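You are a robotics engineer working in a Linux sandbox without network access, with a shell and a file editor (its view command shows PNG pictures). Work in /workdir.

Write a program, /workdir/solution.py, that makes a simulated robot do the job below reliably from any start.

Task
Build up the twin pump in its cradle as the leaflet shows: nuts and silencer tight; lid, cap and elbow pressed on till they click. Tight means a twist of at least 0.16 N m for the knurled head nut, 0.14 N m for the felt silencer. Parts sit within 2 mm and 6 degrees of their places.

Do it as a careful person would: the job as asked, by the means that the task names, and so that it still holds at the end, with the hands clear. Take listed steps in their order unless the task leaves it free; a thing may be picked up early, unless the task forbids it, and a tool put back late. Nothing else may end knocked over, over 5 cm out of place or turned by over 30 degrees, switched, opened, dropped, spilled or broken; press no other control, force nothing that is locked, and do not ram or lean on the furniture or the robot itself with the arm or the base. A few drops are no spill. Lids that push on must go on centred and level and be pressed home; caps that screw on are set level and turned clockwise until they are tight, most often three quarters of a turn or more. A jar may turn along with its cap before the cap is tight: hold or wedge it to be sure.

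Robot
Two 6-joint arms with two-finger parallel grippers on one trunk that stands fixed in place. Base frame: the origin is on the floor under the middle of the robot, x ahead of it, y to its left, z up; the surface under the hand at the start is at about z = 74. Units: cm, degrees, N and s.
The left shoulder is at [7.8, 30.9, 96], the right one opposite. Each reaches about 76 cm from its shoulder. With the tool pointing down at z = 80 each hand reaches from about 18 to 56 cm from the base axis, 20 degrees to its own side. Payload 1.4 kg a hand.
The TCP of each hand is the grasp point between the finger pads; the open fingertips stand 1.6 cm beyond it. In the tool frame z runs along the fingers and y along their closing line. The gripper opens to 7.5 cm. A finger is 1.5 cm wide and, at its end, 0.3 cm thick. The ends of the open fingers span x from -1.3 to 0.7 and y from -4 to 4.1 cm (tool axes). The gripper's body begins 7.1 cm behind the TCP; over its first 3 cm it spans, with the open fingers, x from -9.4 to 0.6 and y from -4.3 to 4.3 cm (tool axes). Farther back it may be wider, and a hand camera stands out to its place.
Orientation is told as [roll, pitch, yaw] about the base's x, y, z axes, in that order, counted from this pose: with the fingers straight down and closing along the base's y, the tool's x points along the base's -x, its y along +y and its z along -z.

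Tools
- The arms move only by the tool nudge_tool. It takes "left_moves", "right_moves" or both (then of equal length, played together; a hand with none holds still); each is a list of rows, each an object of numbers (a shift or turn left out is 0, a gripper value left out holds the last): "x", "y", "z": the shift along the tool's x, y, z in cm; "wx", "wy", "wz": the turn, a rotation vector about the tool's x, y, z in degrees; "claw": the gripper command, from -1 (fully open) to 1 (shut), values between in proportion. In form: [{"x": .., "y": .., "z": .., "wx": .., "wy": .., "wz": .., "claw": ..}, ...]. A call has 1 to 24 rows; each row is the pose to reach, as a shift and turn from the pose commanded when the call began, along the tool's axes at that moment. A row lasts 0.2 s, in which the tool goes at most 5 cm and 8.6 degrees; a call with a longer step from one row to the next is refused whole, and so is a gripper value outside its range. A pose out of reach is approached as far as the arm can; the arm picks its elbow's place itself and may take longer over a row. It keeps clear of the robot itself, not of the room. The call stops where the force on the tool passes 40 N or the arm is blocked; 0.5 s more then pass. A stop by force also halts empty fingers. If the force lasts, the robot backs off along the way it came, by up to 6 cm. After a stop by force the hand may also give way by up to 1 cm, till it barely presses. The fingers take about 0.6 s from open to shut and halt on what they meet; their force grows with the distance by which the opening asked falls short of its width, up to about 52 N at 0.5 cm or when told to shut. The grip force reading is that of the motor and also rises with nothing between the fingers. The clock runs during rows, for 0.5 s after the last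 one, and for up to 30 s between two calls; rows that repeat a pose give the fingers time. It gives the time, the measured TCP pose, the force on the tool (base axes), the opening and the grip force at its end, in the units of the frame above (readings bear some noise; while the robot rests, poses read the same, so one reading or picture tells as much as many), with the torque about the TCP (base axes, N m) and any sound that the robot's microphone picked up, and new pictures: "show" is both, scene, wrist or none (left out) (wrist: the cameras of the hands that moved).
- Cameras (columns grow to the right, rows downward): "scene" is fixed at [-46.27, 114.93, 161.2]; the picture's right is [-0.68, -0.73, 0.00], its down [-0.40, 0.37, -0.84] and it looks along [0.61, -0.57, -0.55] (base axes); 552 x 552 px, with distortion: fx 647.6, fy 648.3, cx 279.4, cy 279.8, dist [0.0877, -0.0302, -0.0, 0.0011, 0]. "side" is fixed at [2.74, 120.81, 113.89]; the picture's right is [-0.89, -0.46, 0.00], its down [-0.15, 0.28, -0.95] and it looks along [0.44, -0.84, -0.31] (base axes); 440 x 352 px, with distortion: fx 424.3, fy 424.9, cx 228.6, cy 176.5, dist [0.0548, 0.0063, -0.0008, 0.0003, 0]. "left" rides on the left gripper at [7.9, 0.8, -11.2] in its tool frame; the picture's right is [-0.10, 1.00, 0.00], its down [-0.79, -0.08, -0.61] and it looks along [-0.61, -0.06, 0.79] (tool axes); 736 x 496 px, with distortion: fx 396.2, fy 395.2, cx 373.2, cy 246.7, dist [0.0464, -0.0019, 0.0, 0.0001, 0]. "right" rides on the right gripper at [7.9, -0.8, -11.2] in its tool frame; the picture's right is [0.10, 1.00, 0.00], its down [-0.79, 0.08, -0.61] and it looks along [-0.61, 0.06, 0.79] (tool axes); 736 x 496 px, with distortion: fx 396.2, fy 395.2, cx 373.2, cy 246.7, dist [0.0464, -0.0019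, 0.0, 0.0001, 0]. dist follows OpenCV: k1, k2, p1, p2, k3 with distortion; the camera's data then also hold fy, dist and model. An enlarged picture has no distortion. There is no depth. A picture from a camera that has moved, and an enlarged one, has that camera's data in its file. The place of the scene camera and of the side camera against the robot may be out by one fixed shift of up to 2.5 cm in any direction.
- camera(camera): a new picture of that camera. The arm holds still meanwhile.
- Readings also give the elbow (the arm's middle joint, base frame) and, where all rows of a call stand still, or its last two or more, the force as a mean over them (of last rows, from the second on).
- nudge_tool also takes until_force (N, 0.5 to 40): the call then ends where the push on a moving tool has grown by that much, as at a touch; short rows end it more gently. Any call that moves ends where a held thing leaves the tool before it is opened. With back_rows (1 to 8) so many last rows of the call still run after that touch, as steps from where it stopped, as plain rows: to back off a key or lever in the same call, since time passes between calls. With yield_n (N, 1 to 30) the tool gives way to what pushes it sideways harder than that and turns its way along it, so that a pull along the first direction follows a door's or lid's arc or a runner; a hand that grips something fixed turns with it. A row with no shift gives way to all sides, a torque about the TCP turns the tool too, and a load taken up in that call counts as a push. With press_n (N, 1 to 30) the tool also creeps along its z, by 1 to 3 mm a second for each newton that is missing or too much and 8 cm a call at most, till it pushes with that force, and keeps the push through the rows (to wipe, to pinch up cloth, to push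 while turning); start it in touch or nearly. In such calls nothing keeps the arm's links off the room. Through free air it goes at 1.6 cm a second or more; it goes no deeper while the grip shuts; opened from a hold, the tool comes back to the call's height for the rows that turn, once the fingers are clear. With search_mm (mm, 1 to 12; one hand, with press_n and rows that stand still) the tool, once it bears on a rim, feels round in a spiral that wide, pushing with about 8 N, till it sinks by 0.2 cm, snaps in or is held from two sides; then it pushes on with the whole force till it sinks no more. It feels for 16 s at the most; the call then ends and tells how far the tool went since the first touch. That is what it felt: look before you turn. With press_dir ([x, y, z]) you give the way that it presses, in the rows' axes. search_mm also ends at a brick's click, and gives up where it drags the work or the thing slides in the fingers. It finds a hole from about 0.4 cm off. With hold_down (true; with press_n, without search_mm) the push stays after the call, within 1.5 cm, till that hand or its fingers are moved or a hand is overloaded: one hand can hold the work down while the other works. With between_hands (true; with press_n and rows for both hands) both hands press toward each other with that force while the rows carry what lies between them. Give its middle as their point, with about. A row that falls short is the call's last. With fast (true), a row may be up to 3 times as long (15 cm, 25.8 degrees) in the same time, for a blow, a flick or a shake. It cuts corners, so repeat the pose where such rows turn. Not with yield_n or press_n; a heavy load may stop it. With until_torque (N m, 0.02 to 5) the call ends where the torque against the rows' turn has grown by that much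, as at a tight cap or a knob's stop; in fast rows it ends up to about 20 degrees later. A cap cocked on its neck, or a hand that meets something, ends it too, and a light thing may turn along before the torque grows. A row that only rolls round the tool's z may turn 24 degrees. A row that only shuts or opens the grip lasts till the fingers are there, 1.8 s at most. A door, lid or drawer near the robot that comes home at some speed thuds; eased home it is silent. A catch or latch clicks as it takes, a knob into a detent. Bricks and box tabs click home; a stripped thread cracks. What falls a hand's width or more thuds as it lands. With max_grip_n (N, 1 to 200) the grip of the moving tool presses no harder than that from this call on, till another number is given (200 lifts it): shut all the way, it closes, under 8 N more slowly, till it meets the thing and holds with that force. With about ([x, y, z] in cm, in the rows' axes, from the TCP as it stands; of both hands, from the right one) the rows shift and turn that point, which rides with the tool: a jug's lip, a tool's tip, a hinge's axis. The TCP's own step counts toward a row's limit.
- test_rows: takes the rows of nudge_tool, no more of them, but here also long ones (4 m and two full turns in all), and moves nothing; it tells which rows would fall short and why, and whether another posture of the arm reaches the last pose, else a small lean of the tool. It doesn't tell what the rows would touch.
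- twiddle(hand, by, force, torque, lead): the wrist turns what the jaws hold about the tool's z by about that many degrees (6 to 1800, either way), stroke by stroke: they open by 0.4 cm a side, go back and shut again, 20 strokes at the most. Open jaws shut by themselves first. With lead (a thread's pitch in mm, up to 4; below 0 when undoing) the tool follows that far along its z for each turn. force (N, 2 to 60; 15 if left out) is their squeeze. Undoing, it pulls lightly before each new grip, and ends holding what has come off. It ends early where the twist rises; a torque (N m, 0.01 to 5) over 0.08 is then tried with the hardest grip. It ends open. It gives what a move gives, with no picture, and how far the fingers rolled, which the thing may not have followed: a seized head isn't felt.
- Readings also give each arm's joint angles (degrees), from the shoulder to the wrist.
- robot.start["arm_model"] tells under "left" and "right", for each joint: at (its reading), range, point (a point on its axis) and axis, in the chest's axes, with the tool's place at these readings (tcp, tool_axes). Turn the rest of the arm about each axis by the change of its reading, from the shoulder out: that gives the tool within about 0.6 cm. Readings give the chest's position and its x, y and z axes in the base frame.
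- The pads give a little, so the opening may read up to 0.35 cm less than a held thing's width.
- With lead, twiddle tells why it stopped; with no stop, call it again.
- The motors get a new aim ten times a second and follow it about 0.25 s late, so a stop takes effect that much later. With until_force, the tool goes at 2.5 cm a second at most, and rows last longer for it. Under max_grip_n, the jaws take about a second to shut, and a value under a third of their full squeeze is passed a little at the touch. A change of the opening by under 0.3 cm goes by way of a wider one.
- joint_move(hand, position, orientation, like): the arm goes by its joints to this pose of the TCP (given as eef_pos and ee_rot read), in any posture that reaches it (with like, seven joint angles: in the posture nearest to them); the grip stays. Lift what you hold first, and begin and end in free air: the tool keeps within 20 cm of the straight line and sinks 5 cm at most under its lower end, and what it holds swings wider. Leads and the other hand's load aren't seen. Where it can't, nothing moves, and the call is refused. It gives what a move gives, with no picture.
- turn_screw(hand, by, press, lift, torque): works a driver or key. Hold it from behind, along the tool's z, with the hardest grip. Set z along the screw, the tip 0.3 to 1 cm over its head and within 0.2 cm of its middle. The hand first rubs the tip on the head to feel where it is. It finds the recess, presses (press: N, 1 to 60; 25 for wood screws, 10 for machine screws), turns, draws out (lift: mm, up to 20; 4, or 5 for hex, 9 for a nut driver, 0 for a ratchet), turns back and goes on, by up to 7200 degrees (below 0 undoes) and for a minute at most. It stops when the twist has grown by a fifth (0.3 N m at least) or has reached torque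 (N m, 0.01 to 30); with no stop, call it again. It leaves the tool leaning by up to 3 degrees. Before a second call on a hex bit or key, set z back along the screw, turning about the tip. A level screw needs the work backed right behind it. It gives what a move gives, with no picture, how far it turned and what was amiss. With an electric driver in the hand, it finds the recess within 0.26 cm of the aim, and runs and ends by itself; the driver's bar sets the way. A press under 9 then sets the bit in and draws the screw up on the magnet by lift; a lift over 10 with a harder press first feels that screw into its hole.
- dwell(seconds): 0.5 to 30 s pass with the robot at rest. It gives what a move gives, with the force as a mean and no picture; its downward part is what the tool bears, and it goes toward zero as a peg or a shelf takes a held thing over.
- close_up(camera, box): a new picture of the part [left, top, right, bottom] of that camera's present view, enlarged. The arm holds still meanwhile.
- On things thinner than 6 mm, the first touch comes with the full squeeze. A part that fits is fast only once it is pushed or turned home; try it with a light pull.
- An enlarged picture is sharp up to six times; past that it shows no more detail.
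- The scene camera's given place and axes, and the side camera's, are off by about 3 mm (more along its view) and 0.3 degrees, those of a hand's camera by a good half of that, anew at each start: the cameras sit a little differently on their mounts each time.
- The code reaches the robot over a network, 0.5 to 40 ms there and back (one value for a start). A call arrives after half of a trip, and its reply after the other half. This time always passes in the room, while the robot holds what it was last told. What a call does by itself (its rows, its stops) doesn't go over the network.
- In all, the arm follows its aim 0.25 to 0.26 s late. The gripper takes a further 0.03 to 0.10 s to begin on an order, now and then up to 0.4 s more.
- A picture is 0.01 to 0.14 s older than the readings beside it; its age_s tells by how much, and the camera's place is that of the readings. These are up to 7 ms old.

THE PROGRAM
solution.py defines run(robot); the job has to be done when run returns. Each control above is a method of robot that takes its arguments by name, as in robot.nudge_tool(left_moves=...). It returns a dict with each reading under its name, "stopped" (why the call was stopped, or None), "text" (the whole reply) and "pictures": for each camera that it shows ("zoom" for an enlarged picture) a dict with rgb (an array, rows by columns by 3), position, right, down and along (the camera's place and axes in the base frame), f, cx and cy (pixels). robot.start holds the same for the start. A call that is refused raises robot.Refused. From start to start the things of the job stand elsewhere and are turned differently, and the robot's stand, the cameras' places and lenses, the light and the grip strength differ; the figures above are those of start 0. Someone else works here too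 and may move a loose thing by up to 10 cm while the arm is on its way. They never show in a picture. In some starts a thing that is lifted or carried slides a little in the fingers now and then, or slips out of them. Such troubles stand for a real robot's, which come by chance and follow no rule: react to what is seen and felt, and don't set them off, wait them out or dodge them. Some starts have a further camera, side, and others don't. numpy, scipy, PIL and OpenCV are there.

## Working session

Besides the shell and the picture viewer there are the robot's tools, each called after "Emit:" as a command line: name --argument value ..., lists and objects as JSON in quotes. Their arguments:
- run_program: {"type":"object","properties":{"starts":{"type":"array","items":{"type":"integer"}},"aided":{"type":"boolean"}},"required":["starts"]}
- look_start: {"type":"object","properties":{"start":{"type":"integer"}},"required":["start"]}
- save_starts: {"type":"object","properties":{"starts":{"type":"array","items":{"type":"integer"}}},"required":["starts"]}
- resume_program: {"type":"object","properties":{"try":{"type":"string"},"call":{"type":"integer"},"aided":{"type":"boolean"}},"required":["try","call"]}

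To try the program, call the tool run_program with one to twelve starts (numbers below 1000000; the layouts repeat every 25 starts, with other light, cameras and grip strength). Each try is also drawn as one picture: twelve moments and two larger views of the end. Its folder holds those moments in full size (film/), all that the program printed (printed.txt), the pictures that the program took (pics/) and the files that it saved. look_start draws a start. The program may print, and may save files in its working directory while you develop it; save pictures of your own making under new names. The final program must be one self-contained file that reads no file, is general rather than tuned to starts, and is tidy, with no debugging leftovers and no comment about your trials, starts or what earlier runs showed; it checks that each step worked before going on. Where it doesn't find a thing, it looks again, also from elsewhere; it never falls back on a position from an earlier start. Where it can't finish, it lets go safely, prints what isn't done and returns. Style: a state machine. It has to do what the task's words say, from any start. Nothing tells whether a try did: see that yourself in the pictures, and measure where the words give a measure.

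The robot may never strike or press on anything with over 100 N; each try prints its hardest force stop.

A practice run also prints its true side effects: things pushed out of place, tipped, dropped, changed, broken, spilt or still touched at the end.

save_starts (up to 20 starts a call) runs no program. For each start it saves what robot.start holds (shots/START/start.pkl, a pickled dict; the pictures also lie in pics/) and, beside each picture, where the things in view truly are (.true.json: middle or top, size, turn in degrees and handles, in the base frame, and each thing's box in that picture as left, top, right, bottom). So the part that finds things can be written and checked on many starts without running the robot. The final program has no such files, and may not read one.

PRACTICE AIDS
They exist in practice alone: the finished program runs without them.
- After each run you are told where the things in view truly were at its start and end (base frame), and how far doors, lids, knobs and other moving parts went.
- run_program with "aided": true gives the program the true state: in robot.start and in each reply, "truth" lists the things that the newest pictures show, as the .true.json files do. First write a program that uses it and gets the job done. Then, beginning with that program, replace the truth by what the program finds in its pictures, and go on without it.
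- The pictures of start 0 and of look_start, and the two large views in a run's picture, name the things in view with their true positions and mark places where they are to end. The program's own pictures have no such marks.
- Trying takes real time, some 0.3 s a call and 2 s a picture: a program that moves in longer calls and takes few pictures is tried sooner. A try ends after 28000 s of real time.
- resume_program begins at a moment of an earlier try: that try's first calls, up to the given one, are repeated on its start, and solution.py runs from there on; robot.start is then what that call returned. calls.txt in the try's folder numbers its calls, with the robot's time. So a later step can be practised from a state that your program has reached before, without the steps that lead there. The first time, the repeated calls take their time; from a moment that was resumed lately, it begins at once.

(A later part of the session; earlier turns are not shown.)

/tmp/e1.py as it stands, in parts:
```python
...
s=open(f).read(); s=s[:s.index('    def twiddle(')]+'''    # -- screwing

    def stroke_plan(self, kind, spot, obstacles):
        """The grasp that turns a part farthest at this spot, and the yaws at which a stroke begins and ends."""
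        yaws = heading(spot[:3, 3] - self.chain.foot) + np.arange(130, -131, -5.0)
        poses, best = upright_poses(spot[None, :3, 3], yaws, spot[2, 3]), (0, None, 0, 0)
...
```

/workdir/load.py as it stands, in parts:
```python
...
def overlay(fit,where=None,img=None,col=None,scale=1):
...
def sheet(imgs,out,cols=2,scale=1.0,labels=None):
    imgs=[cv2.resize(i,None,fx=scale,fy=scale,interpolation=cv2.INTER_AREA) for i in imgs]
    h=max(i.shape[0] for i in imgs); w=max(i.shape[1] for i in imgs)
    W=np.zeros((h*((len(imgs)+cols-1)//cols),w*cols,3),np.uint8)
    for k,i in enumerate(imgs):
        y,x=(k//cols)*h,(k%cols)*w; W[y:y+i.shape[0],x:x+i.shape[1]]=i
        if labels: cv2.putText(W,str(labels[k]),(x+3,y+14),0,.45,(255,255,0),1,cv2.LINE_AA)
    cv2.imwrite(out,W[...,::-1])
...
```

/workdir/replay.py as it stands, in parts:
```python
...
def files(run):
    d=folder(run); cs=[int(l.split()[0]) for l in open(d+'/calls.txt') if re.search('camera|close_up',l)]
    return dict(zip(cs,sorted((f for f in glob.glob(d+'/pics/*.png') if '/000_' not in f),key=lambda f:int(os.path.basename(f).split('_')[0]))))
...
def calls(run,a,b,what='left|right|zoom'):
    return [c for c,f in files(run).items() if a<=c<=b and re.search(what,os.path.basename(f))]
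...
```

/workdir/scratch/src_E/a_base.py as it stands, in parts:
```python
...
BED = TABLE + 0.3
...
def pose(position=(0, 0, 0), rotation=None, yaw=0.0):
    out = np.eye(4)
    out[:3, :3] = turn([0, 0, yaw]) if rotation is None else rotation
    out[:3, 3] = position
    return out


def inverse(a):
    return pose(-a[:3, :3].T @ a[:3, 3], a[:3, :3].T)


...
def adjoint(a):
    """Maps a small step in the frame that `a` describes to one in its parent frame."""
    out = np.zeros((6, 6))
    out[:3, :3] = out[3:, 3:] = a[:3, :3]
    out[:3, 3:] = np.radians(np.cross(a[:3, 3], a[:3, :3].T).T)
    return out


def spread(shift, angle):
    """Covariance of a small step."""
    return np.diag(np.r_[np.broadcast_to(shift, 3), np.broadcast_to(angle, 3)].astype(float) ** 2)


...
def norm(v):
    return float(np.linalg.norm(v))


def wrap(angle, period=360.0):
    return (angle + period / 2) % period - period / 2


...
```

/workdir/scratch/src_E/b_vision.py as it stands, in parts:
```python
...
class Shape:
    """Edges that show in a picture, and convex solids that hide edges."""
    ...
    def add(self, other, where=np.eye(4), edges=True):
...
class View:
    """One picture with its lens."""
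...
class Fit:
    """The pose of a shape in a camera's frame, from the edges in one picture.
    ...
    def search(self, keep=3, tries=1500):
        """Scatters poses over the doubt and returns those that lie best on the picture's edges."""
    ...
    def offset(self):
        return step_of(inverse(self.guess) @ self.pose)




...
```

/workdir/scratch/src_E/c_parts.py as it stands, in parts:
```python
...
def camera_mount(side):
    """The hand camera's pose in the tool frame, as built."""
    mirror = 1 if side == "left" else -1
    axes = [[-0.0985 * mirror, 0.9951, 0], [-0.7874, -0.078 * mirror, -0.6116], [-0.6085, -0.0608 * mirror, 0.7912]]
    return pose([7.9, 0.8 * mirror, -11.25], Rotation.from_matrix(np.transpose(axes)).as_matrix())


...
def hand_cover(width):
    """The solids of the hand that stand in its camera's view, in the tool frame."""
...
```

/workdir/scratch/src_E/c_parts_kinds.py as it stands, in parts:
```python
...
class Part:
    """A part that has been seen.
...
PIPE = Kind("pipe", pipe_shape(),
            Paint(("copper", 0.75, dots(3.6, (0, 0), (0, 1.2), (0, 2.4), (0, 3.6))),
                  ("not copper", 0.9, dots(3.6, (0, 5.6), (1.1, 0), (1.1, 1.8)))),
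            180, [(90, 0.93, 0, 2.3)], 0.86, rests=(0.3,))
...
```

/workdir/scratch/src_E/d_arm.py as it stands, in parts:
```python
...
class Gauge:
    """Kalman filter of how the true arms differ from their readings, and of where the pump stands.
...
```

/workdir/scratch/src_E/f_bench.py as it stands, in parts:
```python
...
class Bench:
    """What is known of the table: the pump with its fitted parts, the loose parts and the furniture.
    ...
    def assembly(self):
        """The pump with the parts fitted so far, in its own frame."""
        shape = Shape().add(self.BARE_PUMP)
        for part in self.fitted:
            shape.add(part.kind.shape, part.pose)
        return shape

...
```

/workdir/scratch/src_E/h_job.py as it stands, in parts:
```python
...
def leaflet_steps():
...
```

Emit:
run_program --starts '[199,200,201,202,203,204,205,206,207,208,209,210]' --aided false

```text
start 199: the program ran to its end; ended at 2459 s after 2104 calls; force stops 0; side effects: none; picture: runs/035_start199/film.png
truly, at the start (base frame, cm): twin cylinder sleeve middle [57.1, 33.5, 75.6], turned 70.0 degrees; pegged valve plate middle [67.4, 45.9, 74.8], turned 109.0 degrees; reed valve middle [55.6, 58.4, 74.4], turned -117.0 degrees; head gasket middle [40.5, 68.0, 75.8], turned -90.0 degrees; black intake head middle [70.8, 64.1, 75.1], turned -16.0 degrees; twin cylinder sleeve middle [56.0, 13.2, 75.6], turned 4.0 degrees; pegged valve plate middle [23.0, 11.1, 74.8], turned 0.0 degrees; reed valve middle [41.9, 9.0, 74.4], turned -165.0 degrees; head gasket middle [57.0, -16.0, 75.8], turned -90.0 degrees; silver outlet head middle [31.2, -10.4, 75.1], turned -97.0 degrees; copper link pipe middle [29.0, 26.0, 76.4], turned -90.0 degrees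; twin pump capacitor middle [24.0, 43.1, 77.6], turned -2.0 degrees; knurled head nut middle [32.6, 39.0, 74.7], turned 124.0 degrees; knurled head nut middle [39.1, 51.0, 74.7], turned -35.0 degrees; knurled head nut middle [32.1, 6.4, 74.7], turned 126.0 degrees; knurled head nut middle [48.6, 2.0, 74.7], turned 115.0 degrees
truly, at the end (base frame, cm): twin cylinder sleeve middle [42.9, 20.1, 86.6], turned 99.0 degrees; pegged valve plate middle [43.0, 32.0, 89.0], turned 89.0 degrees; reed valve middle [43.0, 20.1, 89.6], turned -90.0 degrees; head gasket middle [43.0, 32.1, 89.3], turned -91.0 degrees; black intake head middle [43.1, 32.1, 90.6], turned -91.0 degrees; twin cylinder sleeve middle [43.1, 32.1, 86.6], turned -13.0 degrees; pegged valve plate middle [43.0, 20.1, 89.0], turned 90.0 degrees; reed valve middle [43.0, 32.0, 89.6], turned -91.0 degrees; head gasket middle [42.9, 20.0, 89.3], turned -91.0 degrees; silver outlet head middle [43.0, 20.1, 90.6], turned -91.0 degrees; copper link pipe middle [43.0, 26.1, 92.9], turned -90.0 degrees; twin pump capacitor middle [49.0, 26.0, 85.7], turned -33.0 degrees; knurled head nut middle [39.6, 20.1, 92.4], turned 168.0 degrees; knurled head nut middle [46.4, 32.0, 92.4], turned -89.0 degrees; knurled head nut middle [39.6, 32.1, 92.4], turned -71.0 degrees; knurled head nut middle [46.4, 20.0, 92.4], turned 91.0 degrees
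take: the lid is no longer there
the pipe doesn't sit right
the pipe doesn't sit right
the pipe doesn't sit right
the pipe doesn't sit right
the pipe doesn't sit right
the pipe doesn't sit right
the pipe doesn't sit right
Not done: pipe

start 200: the program ran to its end; ended at 1967 s after 1519 calls; force stops 0; side effects: none; picture: runs/035_start200/film.png
truly, at the start (base frame, cm): twin cylinder sleeve middle [56.2, 54.7, 75.6], turned 103.0 degrees; pegged valve plate middle [58.3, 40.6, 74.8], turned 69.0 degrees; reed valve middle [26.2, 67.3, 74.4], turned 17.0 degrees; head gasket middle [35.5, 68.0, 75.8], turned -90.0 degrees; black intake head middle [33.5, 46.3, 75.1], turned -164.0 degrees; twin cylinder sleeve middle [25.5, -6.5, 75.6], turned -122.0 degrees; pegged valve plate middle [45.1, -6.6, 74.8], turned -75.0 degrees; reed valve middle [31.5, 8.5, 74.4], turned -76.0 degrees; head gasket middle [52.0, -16.0, 75.8], turned -90.0 degrees; silver outlet head middle [31.9, -27.3, 75.1], turned 65.0 degrees; copper link pipe middle [24.0, 26.0, 76.4], turned -90.0 degrees; twin pump capacitor middle [61.6, 28.7, 77.6], turned -36.0 degrees; knurled head nut middle [57.2, 48.7, 74.7], turned 30.0 degrees; knurled head nut middle [59.3, 75.6, 74.7], turned -131.0 degrees; knurled head nut middle [50.9, 13.6, 74.7], turned 96.0 degrees; knurled head nut middle [36.6, -16.9, 74.7], turned 35.0 degrees
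truly, at the end (base frame, cm): twin cylinder sleeve middle [38.0, 20.0, 86.6], turned 88.0 degrees; pegged valve plate middle [38.0, 32.0, 89.0], turned 90.0 degrees; reed valve middle [38.0, 32.0, 89.6], turned -90.0 degrees; head gasket middle [37.9, 32.1, 89.3], turned -91.0 degrees; black intake head middle [38.0, 32.1, 90.6], turned -91.0 degrees; twin cylinder sleeve middle [38.0, 32.1, 86.6], turned -62.0 degrees; pegged valve plate middle [38.0, 20.0, 89.0], turned -91.0 degrees; reed valve middle [37.9, 20.1, 89.6], turned -91.0 degrees; head gasket middle [38.0, 20.1, 89.3], turned -90.0 degrees; silver outlet head middle [38.0, 20.1, 90.6], turned -90.0 degrees; copper link pipe middle [38.0, 26.0, 92.9], turned 90.0 degrees; twin pump capacitor middle [43.9, 26.0, 85.7], turned 9.0 degrees; knurled head nut middle [34.6, 32.0, 92.4], turned 90.0 degrees; knurled head nut middle [34.5, 20.0, 92.4], turned -100.0 degrees; knurled head nut middle [41.4, 32.0, 92.4], turned 60.0 degrees; knurled head nut middle [41.3, 20.0, 92.4], turned 75.0 degrees
take: the sleeve is no longer there
approach: no clear way
The pump is built up.

start 201: the program ran to its end; ended at 2042 s after 1604 calls; force stops 0; side effects: none; picture: runs/035_start201/film.png
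truly, at the start (base frame, cm): twin cylinder sleeve middle [27.2, 52.3, 75.6], turned -96.0 degrees; pegged valve plate middle [42.8, 60.3, 74.8], turned -50.0 degrees; reed valve middle [55.3, 63.8, 74.4], turned -93.0 degrees; head gasket middle [40.5, 73.0, 75.8], turned -90.0 degrees; black intake head middle [64.3, 55.6, 75.1], turned -94.0 degrees; twin cylinder sleeve middle [49.2, 8.7, 75.6], turned 58.0 degrees; pegged valve plate middle [39.0, 11.7, 74.8], turned 13.0 degrees; reed valve middle [61.7, 20.9, 74.4], turned -109.0 degrees; head gasket middle [57.0, -11.0, 75.8], turned -90.0 degrees; silver outlet head middle [31.5, -6.4, 75.1], turned -24.0 degrees; copper link pipe middle [29.0, 31.0, 76.4], turned -90.0 degrees; twin pump capacitor middle [28.1, 73.3, 77.6], turned -70.0 degrees; knurled head nut middle [53.8, 37.4, 74.7], turned 66.0 degrees; knurled head nut middle [54.7, 70.2, 74.7], turned 128.0 degrees; knurled head nut middle [43.2, -24.8, 74.7], turned -86.0 degrees; knurled head nut middle [52.1, -21.6, 74.7], turned 115.0 degrees
truly, at the end (base frame, cm): twin cylinder sleeve middle [42.9, 37.1, 86.6], turned -155.0 degrees; pegged valve plate middle [43.0, 37.1, 89.0], turned -91.0 degrees; reed valve middle [43.0, 37.1, 89.6], turned -91.0 degrees; head gasket middle [43.0, 37.1, 89.3], turned -91.0 degrees; black intake head middle [43.0, 37.1, 90.6], turned -90.0 degrees; twin cylinder sleeve middle [42.9, 25.1, 86.6], turned 29.0 degrees; pegged valve plate middle [43.0, 25.1, 89.0], turned 90.0 degrees; head gasket middle [42.9, 25.1, 89.3], turned -91.0 degrees; silver outlet head middle [43.0, 25.1, 90.6], turned -90.0 degrees; copper link pipe middle [43.0, 31.0, 92.9], turned 89.0 degrees; twin pump capacitor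 middle [48.9, 31.0, 85.7], turned -130.0 degrees; knurled head nut middle [46.4, 37.0, 92.4], turned 0.0 degrees; knurled head nut middle [39.6, 37.1, 92.4], turned 174.0 degrees; knurled head nut middle [46.3, 25.0, 92.4], turned 10.0 degrees; knurled head nut middle [39.5, 25.1, 92.4], turned -139.0 degrees; felt silencer middle [43.0, 38.3, 93.8], turned -36.0 degrees
take: the black head is no longer there
The pump is built up.

start 202: the program ran to its end; ended at 2127 s after 1662 calls; force stops 0; side effects: none; picture: runs/035_start202/film.png
truly, at the start (base frame, cm): twin cylinder sleeve middle [60.2, 43.5, 75.6], turned 71.0 degrees; pegged valve plate middle [61.8, 26.3, 74.8], turned 43.0 degrees; reed valve middle [24.1, 63.9, 74.4], turned 94.0 degrees; head gasket middle [40.5, 63.0, 75.8], turned -90.0 degrees; black intake head middle [49.4, 49.6, 75.1], turned 129.0 degrees; twin cylinder sleeve middle [60.7, 11.4, 75.6], turned -19.0 degrees; pegged valve plate middle [41.0, 2.5, 74.8], turned -96.0 degrees; reed valve middle [26.6, 7.2, 74.4], turned 57.0 degrees; head gasket middle [57.0, -21.0, 75.8], turned -90.0 degrees; silver outlet head middle [26.8, -19.9, 75.1], turned 62.0 degrees; copper link pipe middle [29.0, 21.0, 76.4], turned -90.0 degrees; twin pump capacitor middle [63.1, 62.2, 77.6], turned 97.0 degrees; knurled head nut middle [31.8, 34.2, 74.7], turned 147.0 degrees; knurled head nut middle [54.1, 60.6, 74.7], turned 68.0 degrees; knurled head nut middle [57.6, 0.5, 74.7], turned -123.0 degrees; knurled head nut middle [47.7, -6.4, 74.7], turned 75.0 degrees
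truly, at the end (base frame, cm): twin cylinder sleeve middle [42.9, 27.1, 86.6], turned 57.0 degrees; pegged valve plate middle [42.9, 15.1, 89.0], turned 90.0 degrees; head gasket middle [43.1, 27.1, 89.3], turned -91.0 degrees; black intake head middle [43.0, 27.1, 90.6], turned -90.0 degrees; twin cylinder sleeve middle [43.0, 15.1, 86.6], turned 41.0 degrees; pegged valve plate middle [43.0, 27.1, 89.0], turned -90.0 degrees; head gasket middle [42.9, 15.1, 89.3], turned -90.0 degrees; silver outlet head middle [42.9, 15.1, 90.6], turned -90.0 degrees; copper link pipe middle [43.0, 21.1, 92.9], turned -90.0 degrees; twin pump capacitor middle [48.9, 21.1, 85.7], turned 53.0 degrees; knurled head nut middle [46.4, 27.1, 92.4], turned 96.0 degrees; knurled head nut middle [46.3, 15.1, 92.4], turned 13.0 degrees; knurled head nut middle [39.5, 15.1, 92.4], turned -67.0 degrees; knurled head nut middle [39.6, 27.1, 92.4], turned -179.0 degrees; felt silencer middle [43.0, 28.3, 93.8], turned -8.0 degrees; outlet elbow middle [42.9, 13.4, 92.4], turned -90.0 degrees
stage: the arm was stopped on its way
the nut has slid in the fingers
take: the nut is not in the fingers
The pump is built up.

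start 203: the program ran to its end; ended at 2254 s after 1828 calls; force stops 0; side effects: none; picture: runs/035_start203/film.png
truly, at the start (base frame, cm): twin cylinder sleeve middle [23.7, 45.1, 75.6], turned 41.0 degrees; pegged valve plate middle [65.3, 19.3, 74.8], turned 98.0 degrees; reed valve middle [31.2, 39.3, 74.4], turned 47.0 degrees; head gasket middle [40.5, 63.0, 75.8], turned -90.0 degrees; black intake head middle [73.4, 57.4, 75.1], turned -47.0 degrees; twin cylinder sleeve middle [56.2, 27.8, 75.6], turned -170.0 degrees; pegged valve plate middle [35.4, -1.4, 74.8], turned 111.0 degrees; reed valve middle [32.8, 9.2, 74.4], turned 90.0 degrees; head gasket middle [57.0, -21.0, 75.8], turned -90.0 degrees; silver outlet head middle [33.9, -29.9, 75.1], turned -137.0 degrees; copper link pipe middle [29.0, 21.0, 76.4], turned -90.0 degrees; twin pump capacitor middle [65.4, 48.3, 77.6], turned -7.0 degrees; knurled head nut middle [37.5, 41.0, 74.7], turned 122.0 degrees; knurled head nut middle [52.9, 60.8, 74.7], turned -148.0 degrees; knurled head nut middle [46.5, 1.4, 74.7], turned 110.0 degrees; knurled head nut middle [55.1, -11.1, 74.7], turned 161.0 degrees
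truly, at the end (base frame, cm): twin cylinder sleeve middle [42.9, 15.0, 86.6], turned -5.0 degrees; pegged valve plate middle [42.9, 15.1, 89.0], turned 90.0 degrees; reed valve middle [43.0, 27.1, 89.6], turned 90.0 degrees; head gasket middle [43.0, 27.0, 89.3], turned -91.0 degrees; black intake head middle [43.0, 27.1, 90.6], turned -91.0 degrees; twin cylinder sleeve middle [42.9, 27.1, 86.6], turned -110.0 degrees; pegged valve plate middle [43.0, 27.1, 89.0], turned 89.0 degrees; reed valve middle [42.9, 15.1, 89.6], turned -90.0 degrees; head gasket middle [42.9, 15.1, 89.3], turned 90.0 degrees; silver outlet head middle [43.0, 15.1, 90.6], turned -90.0 degrees; copper link pipe middle [43.0, 21.1, 92.9], turned 90.0 degrees; twin pump capacitor middle [49.0, 21.0, 85.7], turned -38.0 degrees; knurled head nut middle [39.6, 27.1, 92.4], turned 167.0 degrees; knurled head nut middle [46.4, 15.0, 92.4], turned 112.0 degrees; knurled head nut middle [46.4, 27.0, 92.4], turned 97.0 degrees; knurled head nut middle [39.6, 15.1, 92.4], turned -110.0 degrees
take: the sleeve is no longer there
The pump is built up.

start 204: the program ran to its end; ended at 1982 s after 1605 calls; force stops 1, the hardest at 40 N; side effects: none; picture: runs/035_start204/film.png
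truly, at the start (base frame, cm): twin cylinder sleeve middle [50.2, 72.6, 75.6], turned -46.0 degrees; pegged valve plate middle [42.4, 39.4, 74.8], turned -164.0 degrees; reed valve middle [52.4, 34.9, 74.4], turned -16.0 degrees; head gasket middle [40.6, 62.9, 75.8], turned -88.0 degrees; black intake head middle [56.7, 62.6, 75.1], turned 93.0 degrees; twin cylinder sleeve middle [40.1, 3.4, 75.6], turned -1.0 degrees; pegged valve plate middle [48.9, 3.6, 74.8], turned -95.0 degrees; reed valve middle [24.9, -18.3, 74.4], turned -35.0 degrees; head gasket middle [57.0, -21.0, 75.8], turned -90.0 degrees; silver outlet head middle [49.9, -9.3, 75.1], turned -41.0 degrees; copper link pipe middle [29.0, 21.0, 76.4], turned -90.0 degrees; twin pump capacitor middle [38.2, 54.2, 77.6], turned 82.0 degrees; knurled head nut middle [64.0, 28.9, 74.7], turned 43.0 degrees; knurled head nut middle [30.9, 36.8, 74.7], turned 120.0 degrees; knurled head nut middle [64.6, -2.6, 74.7], turned 93.0 degrees; knurled head nut middle [61.8, 23.5, 74.7], turned -139.0 degrees
truly, at the end (base frame, cm): twin cylinder sleeve middle [42.9, 15.0, 86.6], turned -77.0 degrees; pegged valve plate middle [42.9, 15.1, 89.0], turned -90.0 degrees; reed valve middle [43.1, 27.1, 89.6], turned -91.0 degrees; head gasket middle [43.1, 27.1, 89.3], turned -91.0 degrees; black intake head middle [43.1, 27.1, 90.6], turned -90.0 degrees; twin cylinder sleeve middle [43.0, 27.0, 86.6], turned 43.0 degrees; pegged valve plate middle [43.0, 27.1, 89.0], turned -91.0 degrees; reed valve middle [43.0, 15.1, 89.6], turned 90.0 degrees; head gasket middle [42.9, 15.1, 89.3], turned -90.0 degrees; silver outlet head middle [43.0, 15.1, 90.6], turned -91.0 degrees; copper link pipe middle [43.0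, 21.1, 92.9], turned 90.0 degrees; twin pump capacitor middle [49.0, 21.0, 85.7], turned 81.0 degrees; knurled head nut middle [46.4, 15.0, 92.4], turned 3.0 degrees; knurled head nut middle [46.4, 27.0, 92.4], turned 76.0 degrees; knurled head nut middle [39.6, 15.1, 92.4], turned -180.0 degrees; knurled head nut middle [39.6, 27.1, 92.4], turned -34.0 degrees
screw: the nut doesn't show on its thread
the nut has slid in the fingers
The pump is built up.

start 205: the program ran to its end; ended at 2037 s after 1672 calls; force stops 0; side effects: none; picture: runs/035_start205/film.png
truly, at the start (base frame, cm): twin cylinder sleeve middle [59.7, 52.6, 75.6], turned 50.0 degrees; pegged valve plate middle [41.5, 60.7, 74.8], turned -96.0 degrees; reed valve middle [29.4, 46.4, 74.4], turned -42.0 degrees; head gasket middle [40.5, 73.0, 75.8], turned -90.0 degrees; black intake head middle [56.1, 76.8, 75.1], turned -71.0 degrees; twin cylinder sleeve middle [42.5, -3.3, 75.6], turned 96.0 degrees; pegged valve plate middle [30.7, -2.3, 74.8], turned 28.0 degrees; reed valve middle [55.8, 25.8, 74.4], turned 5.0 degrees; head gasket middle [57.0, -11.0, 75.8], turned -90.0 degrees; silver outlet head middle [56.7, -1.5, 75.1], turned 98.0 degrees; copper link pipe middle [29.0, 31.0, 76.4], turned -90.0 degrees; twin pump capacitor middle [52.9, 44.0, 77.6], turned -4.0 degrees; knurled head nut middle [23.1, 39.3, 74.7], turned 130.0 degrees; knurled head nut middle [54.5, 31.8, 74.7], turned 87.0 degrees; knurled head nut middle [33.8, 26.1, 74.7], turned -167.0 degrees; knurled head nut middle [44.2, -11.5, 74.7], turned 178.0 degrees
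truly, at the end (base frame, cm): twin cylinder sleeve middle [42.9, 25.0, 86.6], turned 35.0 degrees; pegged valve plate middle [43.0, 25.0, 89.0], turned -90.0 degrees; reed valve middle [43.0, 37.1, 89.6], turned -89.0 degrees; head gasket middle [43.0, 37.1, 89.3], turned -90.0 degrees; black intake head middle [43.0, 37.1, 90.6], turned -90.0 degrees; twin cylinder sleeve middle [42.9, 37.1, 86.6], turned 140.0 degrees; pegged valve plate middle [43.0, 37.1, 89.0], turned 90.0 degrees; reed valve middle [42.9, 25.1, 89.6], turned 90.0 degrees; head gasket middle [42.9, 25.0, 89.3], turned -90.0 degrees; silver outlet head middle [43.0, 25.1, 90.6], turned -90.0 degrees; copper link pipe middle [29.0, 31.0, 76.4], turned -90.0 degrees; twin pump capacitor middle [48.9, 31.0, 85.7], turned -20.0 degrees; knurled head nut middle [46.4, 37.0, 92.4], turned 36.0 degrees; knurled head nut middle [39.6, 25.1, 92.4], turned -45.0 degrees; knurled head nut middle [46.4, 25.0, 92.4], turned -104.0 degrees; knurled head nut middle [39.6, 37.1, 92.4], turned -46.0 degrees
screw: the silencer doesn't show on its thread
screw: no clear way
screw: no clear way
screw: no clear way
screw: no clear way
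screw: the silencer doesn't show on its thread
screw: no clear way
screw: no clear way
screw: no clear way
screw: no clear way
screw: the arm was stopped on its way
screw: no clear way
screw: no clear way
Not done: silencer, pipe

start 206: the program ran to its end; ended at 2133 s after 1658 calls; force stops 0; side effects: none; picture: runs/035_start206/film.png
truly, at the start (base frame, cm): twin cylinder sleeve middle [30.4, 34.6, 75.6], turned 161.0 degrees; pegged valve plate middle [70.1, 45.1, 74.8], turned 144.0 degrees; reed valve middle [51.8, 12.5, 74.4], turned 2.0 degrees; head gasket middle [40.4, 62.9, 75.8], turned -91.0 degrees; black intake head middle [71.8, 63.2, 75.1], turned -62.0 degrees; twin cylinder sleeve middle [65.5, 26.4, 75.6], turned 95.0 degrees; pegged valve plate middle [36.5, -19.3, 74.8], turned 162.0 degrees; reed valve middle [49.4, -30.6, 74.4], turned 138.0 degrees; head gasket middle [57.0, -21.0, 75.8], turned -90.0 degrees; silver outlet head middle [42.6, -2.3, 75.1], turned 110.0 degrees; copper link pipe middle [29.0, 21.0, 76.4], turned -90.0 degrees; twin pump capacitor middle [35.7, 56.3, 77.6], turned -117.0 degrees; knurled head nut middle [49.0, 41.5, 74.7], turned 25.0 degrees; knurled head nut middle [52.0, 70.9, 74.7], turned -121.0 degrees; knurled head nut middle [51.0, -6.9, 74.7], turned -93.0 degrees; knurled head nut middle [32.9, 4.9, 74.7], turned 51.0 degrees
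truly, at the end (base frame, cm): twin cylinder sleeve middle [42.9, 27.0, 86.6], turned 131.0 degrees; pegged valve plate middle [42.9, 15.0, 89.0], turned 90.0 degrees; reed valve middle [42.9, 15.0, 89.6], turned -91.0 degrees; head gasket middle [43.0, 27.0, 89.3], turned -91.0 degrees; black intake head middle [43.1, 27.0, 90.6], turned -90.0 degrees; twin cylinder sleeve middle [43.0, 15.0, 86.6], turned 110.0 degrees; pegged valve plate middle [43.1, 27.0, 89.0], turned -90.0 degrees; reed valve middle [43.0, 27.1, 89.6], turned -90.0 degrees; head gasket middle [43.0, 15.0, 89.3], turned 89.0 degrees; silver outlet head middle [43.0, 15.1, 90.6], turned -90.0 degrees; copper link pipe middle [43.1, 21.1, 92.9], turned -90.0 degrees; twin pump capacitor middle [49.0, 20.9, 85.7], turned -118.0 degrees; knurled head nut middle [39.6, 27.0, 92.4], turned 71.0 degrees; knurled head nut middle [39.5, 15.0, 92.4], turned -107.0 degrees; knurled head nut middle [46.3, 15.0, 92.4], turned -92.0 degrees; knurled head nut middle [46.4, 27.0, 92.4], turned 89.0 degrees
take: the valve plate is not in the fingers
The pump is built up.

start 207: the program ran to its end; ended at 2024 s after 1610 calls; force stops 0; side effects: none; picture: runs/035_start207/film.png
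truly, at the start (base frame, cm): twin cylinder sleeve middle [57.5, 40.1, 75.6], turned 168.0 degrees; pegged valve plate middle [37.6, 54.0, 74.8], turned -83.0 degrees; reed valve middle [64.4, 43.2, 74.4], turned 40.0 degrees; head gasket middle [40.5, 63.0, 75.8], turned -90.0 degrees; black intake head middle [56.2, 62.5, 75.1], turned -112.0 degrees; twin cylinder sleeve middle [69.0, 32.6, 75.6], turned -149.0 degrees; pegged valve plate middle [66.1, 16.4, 74.8], turned -123.0 degrees; reed valve middle [54.6, 6.8, 74.4], turned 121.0 degrees; head gasket middle [56.7, -21.0, 75.8], turned -92.0 degrees; silver outlet head middle [38.4, -16.8, 75.1], turned -5.0 degrees; copper link pipe middle [29.0, 21.0, 76.4], turned -90.0 degrees; twin pump capacitor middle [48.2, 71.5, 77.6], turned 145.0 degrees; knurled head nut middle [27.7, 45.7, 74.7], turned 4.0 degrees; knurled head nut middle [50.0, 45.9, 74.7], turned 87.0 degrees; knurled head nut middle [23.2, -20.2, 74.7], turned -39.0 degrees; knurled head nut middle [63.5, -5.1, 74.7], turned 112.0 degrees
truly, at the end (base frame, cm): twin cylinder sleeve middle [43.0, 27.0, 86.6], turned 154.0 degrees; pegged valve plate middle [43.0, 27.0, 89.0], turned -91.0 degrees; reed valve middle [42.9, 15.0, 89.6], turned 89.0 degrees; head gasket middle [43.0, 27.1, 89.3], turned -90.0 degrees; black intake head middle [43.1, 27.1, 90.6], turned -90.0 degrees; twin cylinder sleeve middle [42.9, 15.0, 86.6], turned -164.0 degrees; pegged valve plate middle [43.0, 15.0, 89.0], turned -91.0 degrees; head gasket middle [42.9, 15.0, 89.3], turned -90.0 degrees; silver outlet head middle [43.0, 15.1, 90.6], turned -91.0 degrees; copper link pipe middle [43.0, 21.0, 92.9], turned -90.0 degrees; twin pump capacitor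 middle [48.9, 20.9, 85.7], turned 85.0 degrees; knurled head nut middle [46.4, 27.0, 92.4], turned -34.0 degrees; knurled head nut middle [39.6, 27.0, 92.4], turned 88.0 degrees; knurled head nut middle [46.3, 15.0, 92.4], turned -37.0 degrees; knurled head nut middle [39.5, 15.0, 92.4], turned -127.0 degrees; felt silencer middle [43.1, 28.3, 93.8], turned 122.0 degrees
take: the valve plate is not in the fingers
take: the silver head is no longer there
The pump is built up.

start 208: the program ran to its end; ended at 2317 s after 1794 calls; force stops 1, the hardest at 40 N; side effects: none; picture: runs/035_start208/film.png
truly, at the start (base frame, cm): twin cylinder sleeve middle [52.2, -7.9, 75.6], turned -137.0 degrees; pegged valve plate middle [40.6, -8.3, 74.8], turned 153.0 degrees; reed valve middle [31.0, -0.2, 74.4], turned -32.0 degrees; head gasket middle [40.5, 13.0, 75.8], turned -90.0 degrees; black intake head middle [73.3, -8.5, 75.1], turned 26.0 degrees; twin cylinder sleeve middle [22.3, -70.5, 75.6], turned -163.0 degrees; pegged valve plate middle [37.3, -49.1, 74.8], turned -20.0 degrees; reed valve middle [45.7, -54.0, 74.4], turned 73.0 degrees; head gasket middle [57.0, -71.0, 75.8], turned -90.0 degrees; silver outlet head middle [56.4, -49.8, 75.1], turned 28.0 degrees; copper link pipe middle [29.0, -29.0, 76.4], turned -90.0 degrees; twin pump capacitor middle [64.4, -9.5, 77.6], turned 99.0 degrees; knurled head nut middle [54.8, 6.8, 74.7], turned 78.0 degrees; knurled head nut middle [61.0, 21.3, 74.7], turned 151.0 degrees; knurled head nut middle [44.4, -77.8, 74.7], turned 63.0 degrees; knurled head nut middle [27.4, -47.0, 74.7], turned 9.0 degrees
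truly, at the end (base frame, cm): twin cylinder sleeve middle [42.9, -35.0, 86.6], turned -168.0 degrees; pegged valve plate middle [42.9, -23.0, 89.0], turned 90.0 degrees; reed valve middle [42.8, -23.0, 89.6], turned -90.0 degrees; head gasket middle [43.0, -22.9, 89.3], turned -90.0 degrees; black intake head middle [43.0, -22.9, 90.6], turned -90.0 degrees; twin cylinder sleeve middle [43.0, -23.0, 86.6], turned -103.0 degrees; pegged valve plate middle [42.9, -34.9, 89.0], turned -90.0 degrees; reed valve middle [42.9, -34.9, 89.6], turned 90.0 degrees; head gasket middle [42.9, -35.0, 89.3], turned -90.0 degrees; silver outlet head middle [43.0, -34.9, 90.6], turned -90.0 degrees; copper link pipe middle [43.0, -28.9, 92.9], turned -90.0 degrees; twin pump capacitor middle [48.9, -29.0, 85.7], turned 83.0 degrees; knurled head nut middle [39.5, -23.0, 92.4], turned 139.0 degrees; knurled head nut middle [39.5, -35.0, 92.4], turned 165.0 degrees; knurled head nut middle [46.3, -35.0, 92.4], turned 59.0 degrees; knurled head nut middle [46.3, -23.0, 92.4], turned 69.0 degrees
take: the valve plate is not in the fingers
The pump is built up.

start 209: the program ran to its end; ended at 2174 s after 1723 calls; force stops 0; side effects: none; picture: runs/035_start209/film.png
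truly, at the start (base frame, cm): twin cylinder sleeve middle [56.5, 38.0, 75.6], turned 141.0 degrees; pegged valve plate middle [68.2, 32.0, 74.8], turned -21.0 degrees; reed valve middle [33.1, 14.3, 74.4], turned 110.0 degrees; head gasket middle [40.5, 63.0, 75.8], turned -90.0 degrees; black intake head middle [58.4, 60.1, 75.1], turned 30.0 degrees; twin cylinder sleeve middle [52.8, -5.6, 75.6], turned -167.0 degrees; pegged valve plate middle [57.5, 4.8, 74.8], turned 159.0 degrees; reed valve middle [36.4, -28.8, 74.4], turned 132.0 degrees; head gasket middle [57.0, -21.0, 75.8], turned -90.0 degrees; silver outlet head middle [37.2, 0.2, 75.1], turned 167.0 degrees; copper link pipe middle [29.0, 21.0, 76.4], turned -90.0 degrees; twin pump capacitor middle [58.9, 69.3, 77.6], turned -18.0 degrees; knurled head nut middle [25.7, 46.7, 74.7], turned -179.0 degrees; knurled head nut middle [47.5, 75.8, 74.7], turned 155.0 degrees; knurled head nut middle [38.7, -11.2, 74.7], turned 141.0 degrees; knurled head nut middle [24.6, -27.0, 74.7], turned 82.0 degrees
truly, at the end (base frame, cm): twin cylinder sleeve middle [43.0, 27.0, 86.6], turned 50.0 degrees; pegged valve plate middle [42.9, 15.1, 89.0], turned -91.0 degrees; reed valve middle [42.9, 15.1, 89.6], turned -91.0 degrees; head gasket middle [43.1, 27.1, 89.3], turned -91.0 degrees; black intake head middle [43.1, 27.1, 90.6], turned -91.0 degrees; twin cylinder sleeve middle [42.9, 15.0, 86.6], turned -76.0 degrees; pegged valve plate middle [43.1, 27.0, 89.0], turned 89.0 degrees; reed valve middle [43.0, 26.9, 89.6], turned -90.0 degrees; head gasket middle [42.9, 15.0, 89.3], turned 89.0 degrees; silver outlet head middle [43.0, 15.1, 90.6], turned -91.0 degrees; copper link pipe middle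 [43.0, 21.1, 92.9], turned -90.0 degrees; twin pump capacitor middle [49.0, 21.0, 85.7], turned -79.0 degrees; knurled head nut middle [46.5, 27.0, 92.4], turned 101.0 degrees; knurled head nut middle [39.6, 15.1, 92.4], turned 167.0 degrees; knurled head nut middle [39.7, 27.1, 92.4], turned 141.0 degrees; knurled head nut middle [46.4, 15.0, 92.4], turned 98.0 degrees
take: the reed valve is no longer there
The pump is built up.

start 210: the program ran to its end; ended at 1941 s after 1538 calls; force stops 0; side effects: none; picture: runs/035_start210/film.png
truly, at the start (base frame, cm): twin cylinder sleeve middle [56.8, 59.5, 75.6], turned -133.0 degrees; pegged valve plate middle [56.3, 27.7, 74.8], turned 133.0 degrees; reed valve middle [29.6, 44.8, 74.4], turned 56.0 degrees; head gasket middle [35.5, 68.0, 75.8], turned -90.0 degrees; black intake head middle [50.7, 74.6, 75.1], turned 179.0 degrees; twin cylinder sleeve middle [52.0, 14.6, 75.6], turned 4.0 degrees; pegged valve plate middle [37.1, 1.8, 74.8], turned -48.0 degrees; reed valve middle [19.2, 5.4, 74.4], turned -163.0 degrees; head gasket middle [52.0, -16.0, 75.8], turned -90.0 degrees; silver outlet head middle [41.2, -26.7, 75.1], turned -150.0 degrees; copper link pipe middle [24.0, 26.0, 76.4], turned -90.0 degrees; twin pump capacitor middle [59.4, 51.6, 77.6], turned -144.0 degrees; knurled head nut middle [59.1, 37.1, 74.7], turned -160.0 degrees; knurled head nut middle [47.2, 60.4, 74.7], turned 117.0 degrees; knurled head nut middle [31.0, -14.1, 74.7], turned 140.0 degrees; knurled head nut middle [53.4, -24.6, 74.7], turned 127.0 degrees
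truly, at the end (base frame, cm): twin cylinder sleeve middle [37.9, 20.0, 86.6], turned -163.0 degrees; pegged valve plate middle [37.9, 20.1, 89.0], turned 90.0 degrees; reed valve middle [38.0, 32.0, 89.6], turned -91.0 degrees; head gasket middle [38.0, 32.1, 89.3], turned -91.0 degrees; black intake head middle [38.1, 32.1, 90.6], turned -91.0 degrees; twin cylinder sleeve middle [38.0, 32.0, 86.6], turned -42.0 degrees; pegged valve plate middle [38.1, 32.0, 89.0], turned -91.0 degrees; head gasket middle [37.9, 20.0, 89.3], turned -90.0 degrees; silver outlet head middle [38.0, 20.1, 90.6], turned -91.0 degrees; copper link pipe middle [38.0, 26.1, 92.9], turned -90.0 degrees; twin pump capacitor middle [44.0, 26.0, 85.7], turned -175.0 degrees; knurled head nut middle [41.4, 20.0, 92.4], turned 37.0 degrees; knurled head nut middle [41.4, 32.0, 92.4], turned -31.0 degrees; knurled head nut middle [34.6, 32.1, 92.4], turned 21.0 degrees; knurled head nut middle [34.6, 20.1, 92.4], turned -66.0 degrees; felt silencer middle [38.1, 33.3, 93.8], turned 47.0 degrees
take: the nut is not in the fingers
The pump is built up.
```

```bash
cd /workdir; ls runs/035_start199; tail -3 runs/035_start199/calls.txt; cat > scratch/tail.py <<'E'
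"""tail.py RUN a b [n] [what] [cols] [scale]: sheet of the pictures between calls a and b"""
from replay import *
run,a,b=sys.argv[1],int(sys.argv[2]),int(sys.argv[3]); n=int(sys.argv[4]) if len(sys.argv)>4 else 12
F=files(run); cs=calls(run,a,b,sys.argv[5] if len(sys.argv)>5 else 'left|right|zoom'); print([(c,os.path.basename(F[c]).split('_')[1][0]) for c in cs][:70])
cs=[cs[i] for i in np.unique(np.linspace(0,len(cs)-1,n).round().astype(int))]
sheet([cv2.resize(np.array(Image.open(F[c]).convert('RGB')),(736,496)) for c in cs],'tmp.png',int(sys.argv[6]) if len(sys.argv)>6 else 4,float(sys.argv[7]) if len(sys.argv)>7 else 0.5,[str(c) for c in cs])
E
./py scratch/tail.py 035_start199 1850 2104 12
```

```text
calls.txt
film
film.png
pics
printed.txt
solution.py
2102 2457.1 s nudge_tool
2103 2458.0 s nudge_tool
2104 2458.9 s nudge_tool
[(1852, 'l'), (1853, 'z'), (1855, 'z'), (1863, 'z'), (1865, 'l'), (1872, 'z'), (1875, 'z'), (1878, 'z'), (1897, 'z'), (1911, 'z'), (1925, 'z'), (1940, 'z'), (1958, 'z'), (1975, 'z'), (1981, 'z'), (1998, 'z'), (2012, 'z'), (2029, 'z'), (2046, 'z'), (2049, 'z'), (2068, 'z'), (2084, 'z'), (2098, 'z')]
```

View /workdir/tmp.png

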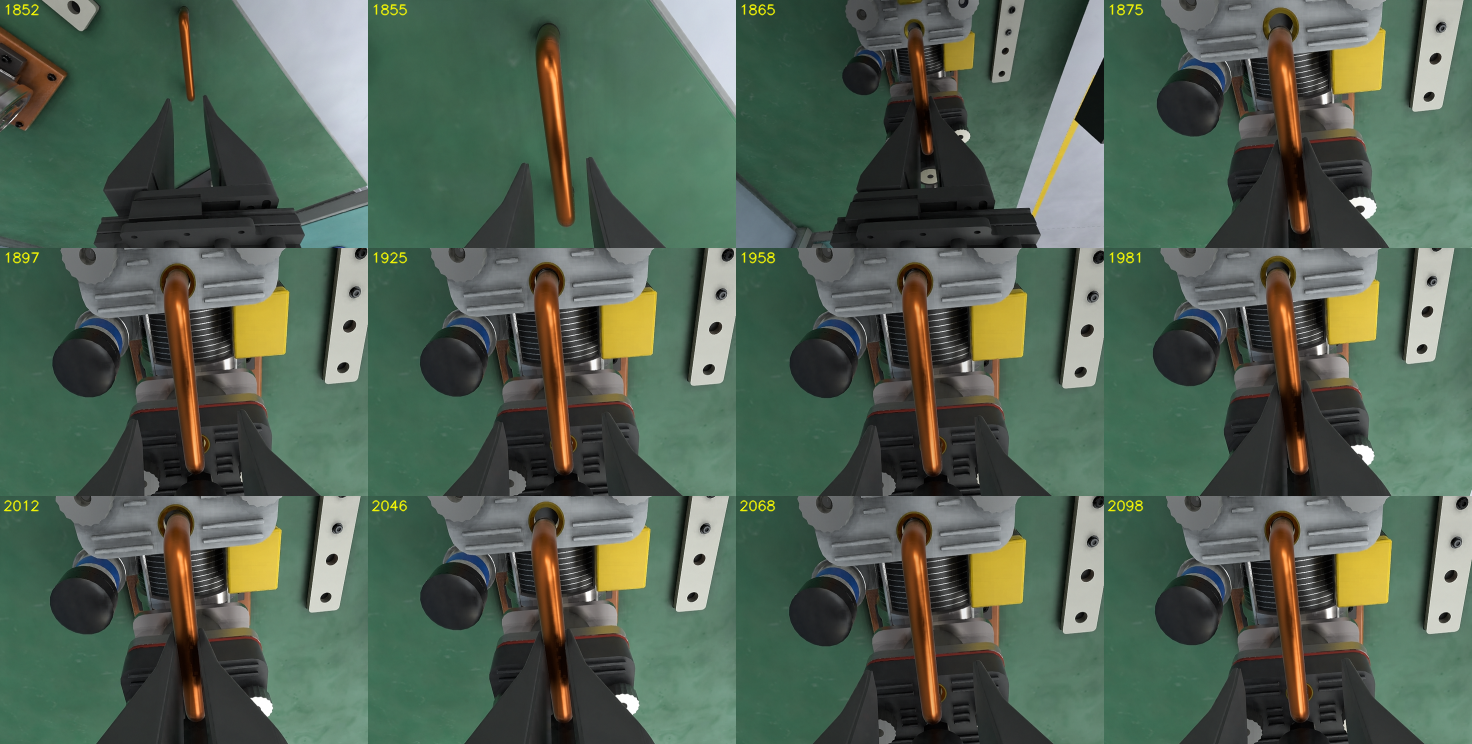

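```bash
cd /workdir; cat load.py | head -40; cat > scratch/off.py <<'E'
"""offline fits without a checkpoint"""
from replay import *
def view_of(run,call):
    f=files(run)[call]; p=json.load(open(f[:-3]+'json')); p['rgb']=np.array(Image.open(f).convert('RGB')); return View(p)
def built(n):
    b=Bench(Gauge()); b.fitted=[Part(s.kind,s.seat) for s in leaflet_steps()[:n]]; return b.assembly()
def pump_in(v,xy,n,width,side='left',extra=None):
    cover=Shape().add(hand_cover(width),inverse(camera_mount(side)))
    G=inverse(v.stated)@pose([*xy,BED]); A=adjoint(inverse(G)@inverse(camera_mount(side)))
    f=Fit(v,built(n),G,A@spread(0.5,3.5)@A.T,cover).run(6,4000)
    f=Fit(v,built(n),f.pose,A@spread(0.15,0.8)@A.T,cover).run(2,800)
    return f,cover
E
cat > scratch/q1.py <<'E'
from off import *
ims=[]
for c in (1897,1925,2098):
    v=view_of('035_start199',c); f,cover=pump_in(v,(43,26.05),19,3.93); seat=leaflet_steps()[19].seat
    cov=Shape().add(cover).add(built(19),f.pose)
    g=Fit(v,PIPE.shape,f.pose@seat,spread([0.09,0.09,0.3],[1.5,1.5,2]),cov).run(2,800)
    print(c,round(f.score,2),f.count,round(g.score,2),g.count,g.offset.round(2),np.sqrt(np.diag(g.left)).round(2))
    ims+=[overlay(g)[:,200:560]]
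sheet(ims+[overlay(f)[:,200:560]],'tmp.png',4,1.0)
E
./py scratch/q1.py
```

```text
"""dev: loads src modules into one namespace"""
import glob,os,pickle,sys,time,json
for _f in sorted(glob.glob(os.environ.get('SRC','/workdir/src')+'/*.py')):
    exec(compile(open(_f).read(),_f,'exec'),globals())
def overlay(fit,where=None,img=None,col=None,scale=1):
    where=fit.pose if where is None else where
    img=cv2.resize(fit.view.rgb,None,fx=scale,fy=scale,interpolation=cv2.INTER_CUBIC) if img is None else img
    P,T=fit.visible(where)
    if len(P):
        px,n,_=fit.linearise(where,P,T); pl,w=fit.view.peaks(px,n,5,fit.shape.contrast); ok=(w*np.exp(-.5*(pl/1.2)**2)).max(1)>0.25
        for p,o in zip(px,ok):
            cv2.circle(img,tuple(int(round(((v+.5)*scale-.5)*8)) for v in p),9,col or ((0,255,255) if o else (255,0,255)),-1,cv2.LINE_AA,3)
    return img
def sheet(imgs,out,cols=2,scale=1.0,labels=None):
    imgs=[cv2.resize(i,None,fx=scale,fy=scale,interpolation=cv2.INTER_AREA) for i in imgs]
    h=max(i.shape[0] for i in imgs); w=max(i.shape[1] for i in imgs)
    W=np.zeros((h*((len(imgs)+cols-1)//cols),w*cols,3),np.uint8)
    for k,i in enumerate(imgs):
        y,x=(k//cols)*h,(k%cols)*w; W[y:y+i.shape[0],x:x+i.shape[1]]=i
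        if labels: cv2.putText(W,str(labels[k]),(x+3,y+14),0,.45,(255,255,0),1,cv2.LINE_AA)
    cv2.imwrite(out,W[...,::-1])
np.set_printoptions(precision=2,suppress=True,linewidth=170)
1897 0.79 880 0.93 114 [ 0.03 -0.12  0.4   1.02 -0.18 -0.06] [0.02 0.06 0.12 1.06 0.42 0.13]
1925 0.78 880 0.93 114 [-0.03 -0.06  0.37  0.42  0.16  0.25] [0.02 0.06 0.13 1.12 0.39 0.13]
2098 0.79 879 0.89 114 [-0.   -0.11  0.35  0.74 -0.07  0.26] [0.02 0.06 0.13 1.13 0.41 0.13]
```

View /workdir/tmp.png

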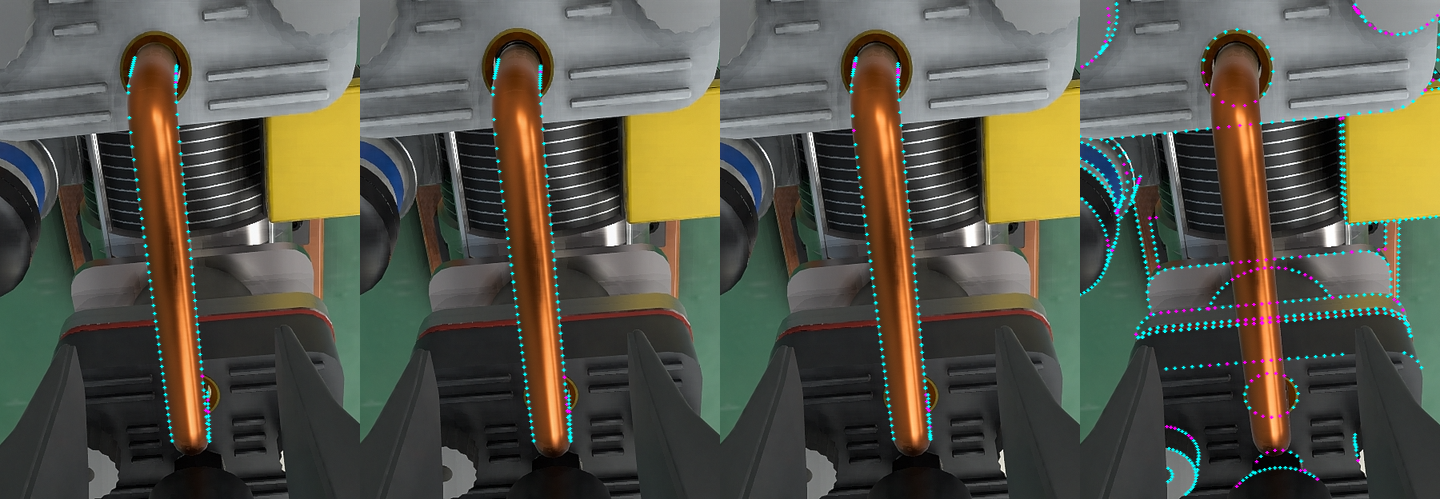

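```bash
cd /workdir; cat > scratch/fd.py <<'E'
from load import *
import re,collections
D=collections.defaultdict(list); S=leaflet_steps()
for f in sorted(glob.glob('/workdir/runs/03[346]_*/log.txt')):
    for l in open(f):
        m=re.search(r'FITTED (.*?) \[(.*)\]',l)
        if m:
            v=np.array(m[2].split(),float); s=min((s for s in S if s.kind.name==m[1]),key=lambda s:norm(s.seat[:3,3]-v[:3])); d=v[:3]-s.seat[:3,3]
            D[m[1]].append([norm(d[:2]),d[2],norm(v[3:5]),abs(wrap(v[5],180)) if s.kind.period else 0])
for k,v in D.items(): v=np.array(v); print('%-12s'%k,len(v),'xy',np.percentile(v[:,0],[50,100]),'z',np.percentile(v[:,1],[0,50,90,100]),'tilt',np.percentile(v[:,2],[50,100]),'yaw',v[:,3].max().round(1))
E
./py scratch/fd.py; ./py scratch/tail.py 035_start205 1480 1672 16
```

```text
capacitor    12 xy [0.04 0.08] z [-0.01  0.02  0.05  0.07] tilt [0.14 0.61] yaw 0.0
lid          12 xy [0.01 0.02] z [0.01 0.01 0.06 0.07] tilt [0.36 1.05] yaw 0.7
cap          12 xy [0.03 0.08] z [0.   0.04 0.09 0.1 ] tilt [0.8  1.24] yaw 0.0
sleeve       24 xy [0.04 0.1 ] z [-0.11 -0.07  0.05  0.07] tilt [2.04 2.83] yaw 0.0
valve plate  24 xy [0.06 0.08] z [-0.04 -0.01  0.02  0.03] tilt [0.23 0.48] yaw 0.5
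reed valve   23 xy [0.05 0.09] z [-0.01  0.06  0.13  0.15] tilt [0.27 0.88] yaw 1.2
gasket       22 xy [0.11 0.18] z [0.   0.06 0.11 0.12] tilt [0.27 0.6 ] yaw 0.7
black head   11 xy [0.06 0.14] z [-0.01  0.03  0.05  0.06] tilt [0.23 0.4 ] yaw 0.3
silver head  11 xy [0.07 0.09] z [0.01 0.05 0.07 0.08] tilt [0.18 0.37] yaw 0.4
nut          44 xy [0.05 0.1 ] z [-0.06  0.07  0.13  0.18] tilt [0.66 1.58] yaw 0.0
elbow        11 xy [0.04 0.09] z [0.01 0.13 0.18 0.2 ] tilt [1.06 3.59] yaw 1.6
silencer     11 xy [0.14 0.21] z [0.04 0.1  0.12 0.12] tilt [1.12 1.28] yaw 0.0
pipe         11 xy [0.08 0.13] z [-0.1   0.02  0.13  0.2 ] tilt [0.8  1.29] yaw 0.6
[(1481, 'z'), (1485, 'l'), (1486, 'z'), (1488, 'z'), (1496, 'z'), (1498, 'l'), (1507, 'z'), (1522, 'z'), (1525, 'l'), (1526, 'z'), (1528, 'z'), (1536, 'z'), (1538, 'l'), (1545, 'z'), (1560, 'z'), (1569, 'z'), (1577, 'z'), (1585, 'z'), (1593, 'z'), (1601, 'z'), (1606, 'z'), (1615, 'z'), (1623, 'z'), (1632, 'z'), (1640, 'z'), (1648, 'z'), (1658, 'z'), (1666, 'z')]
```

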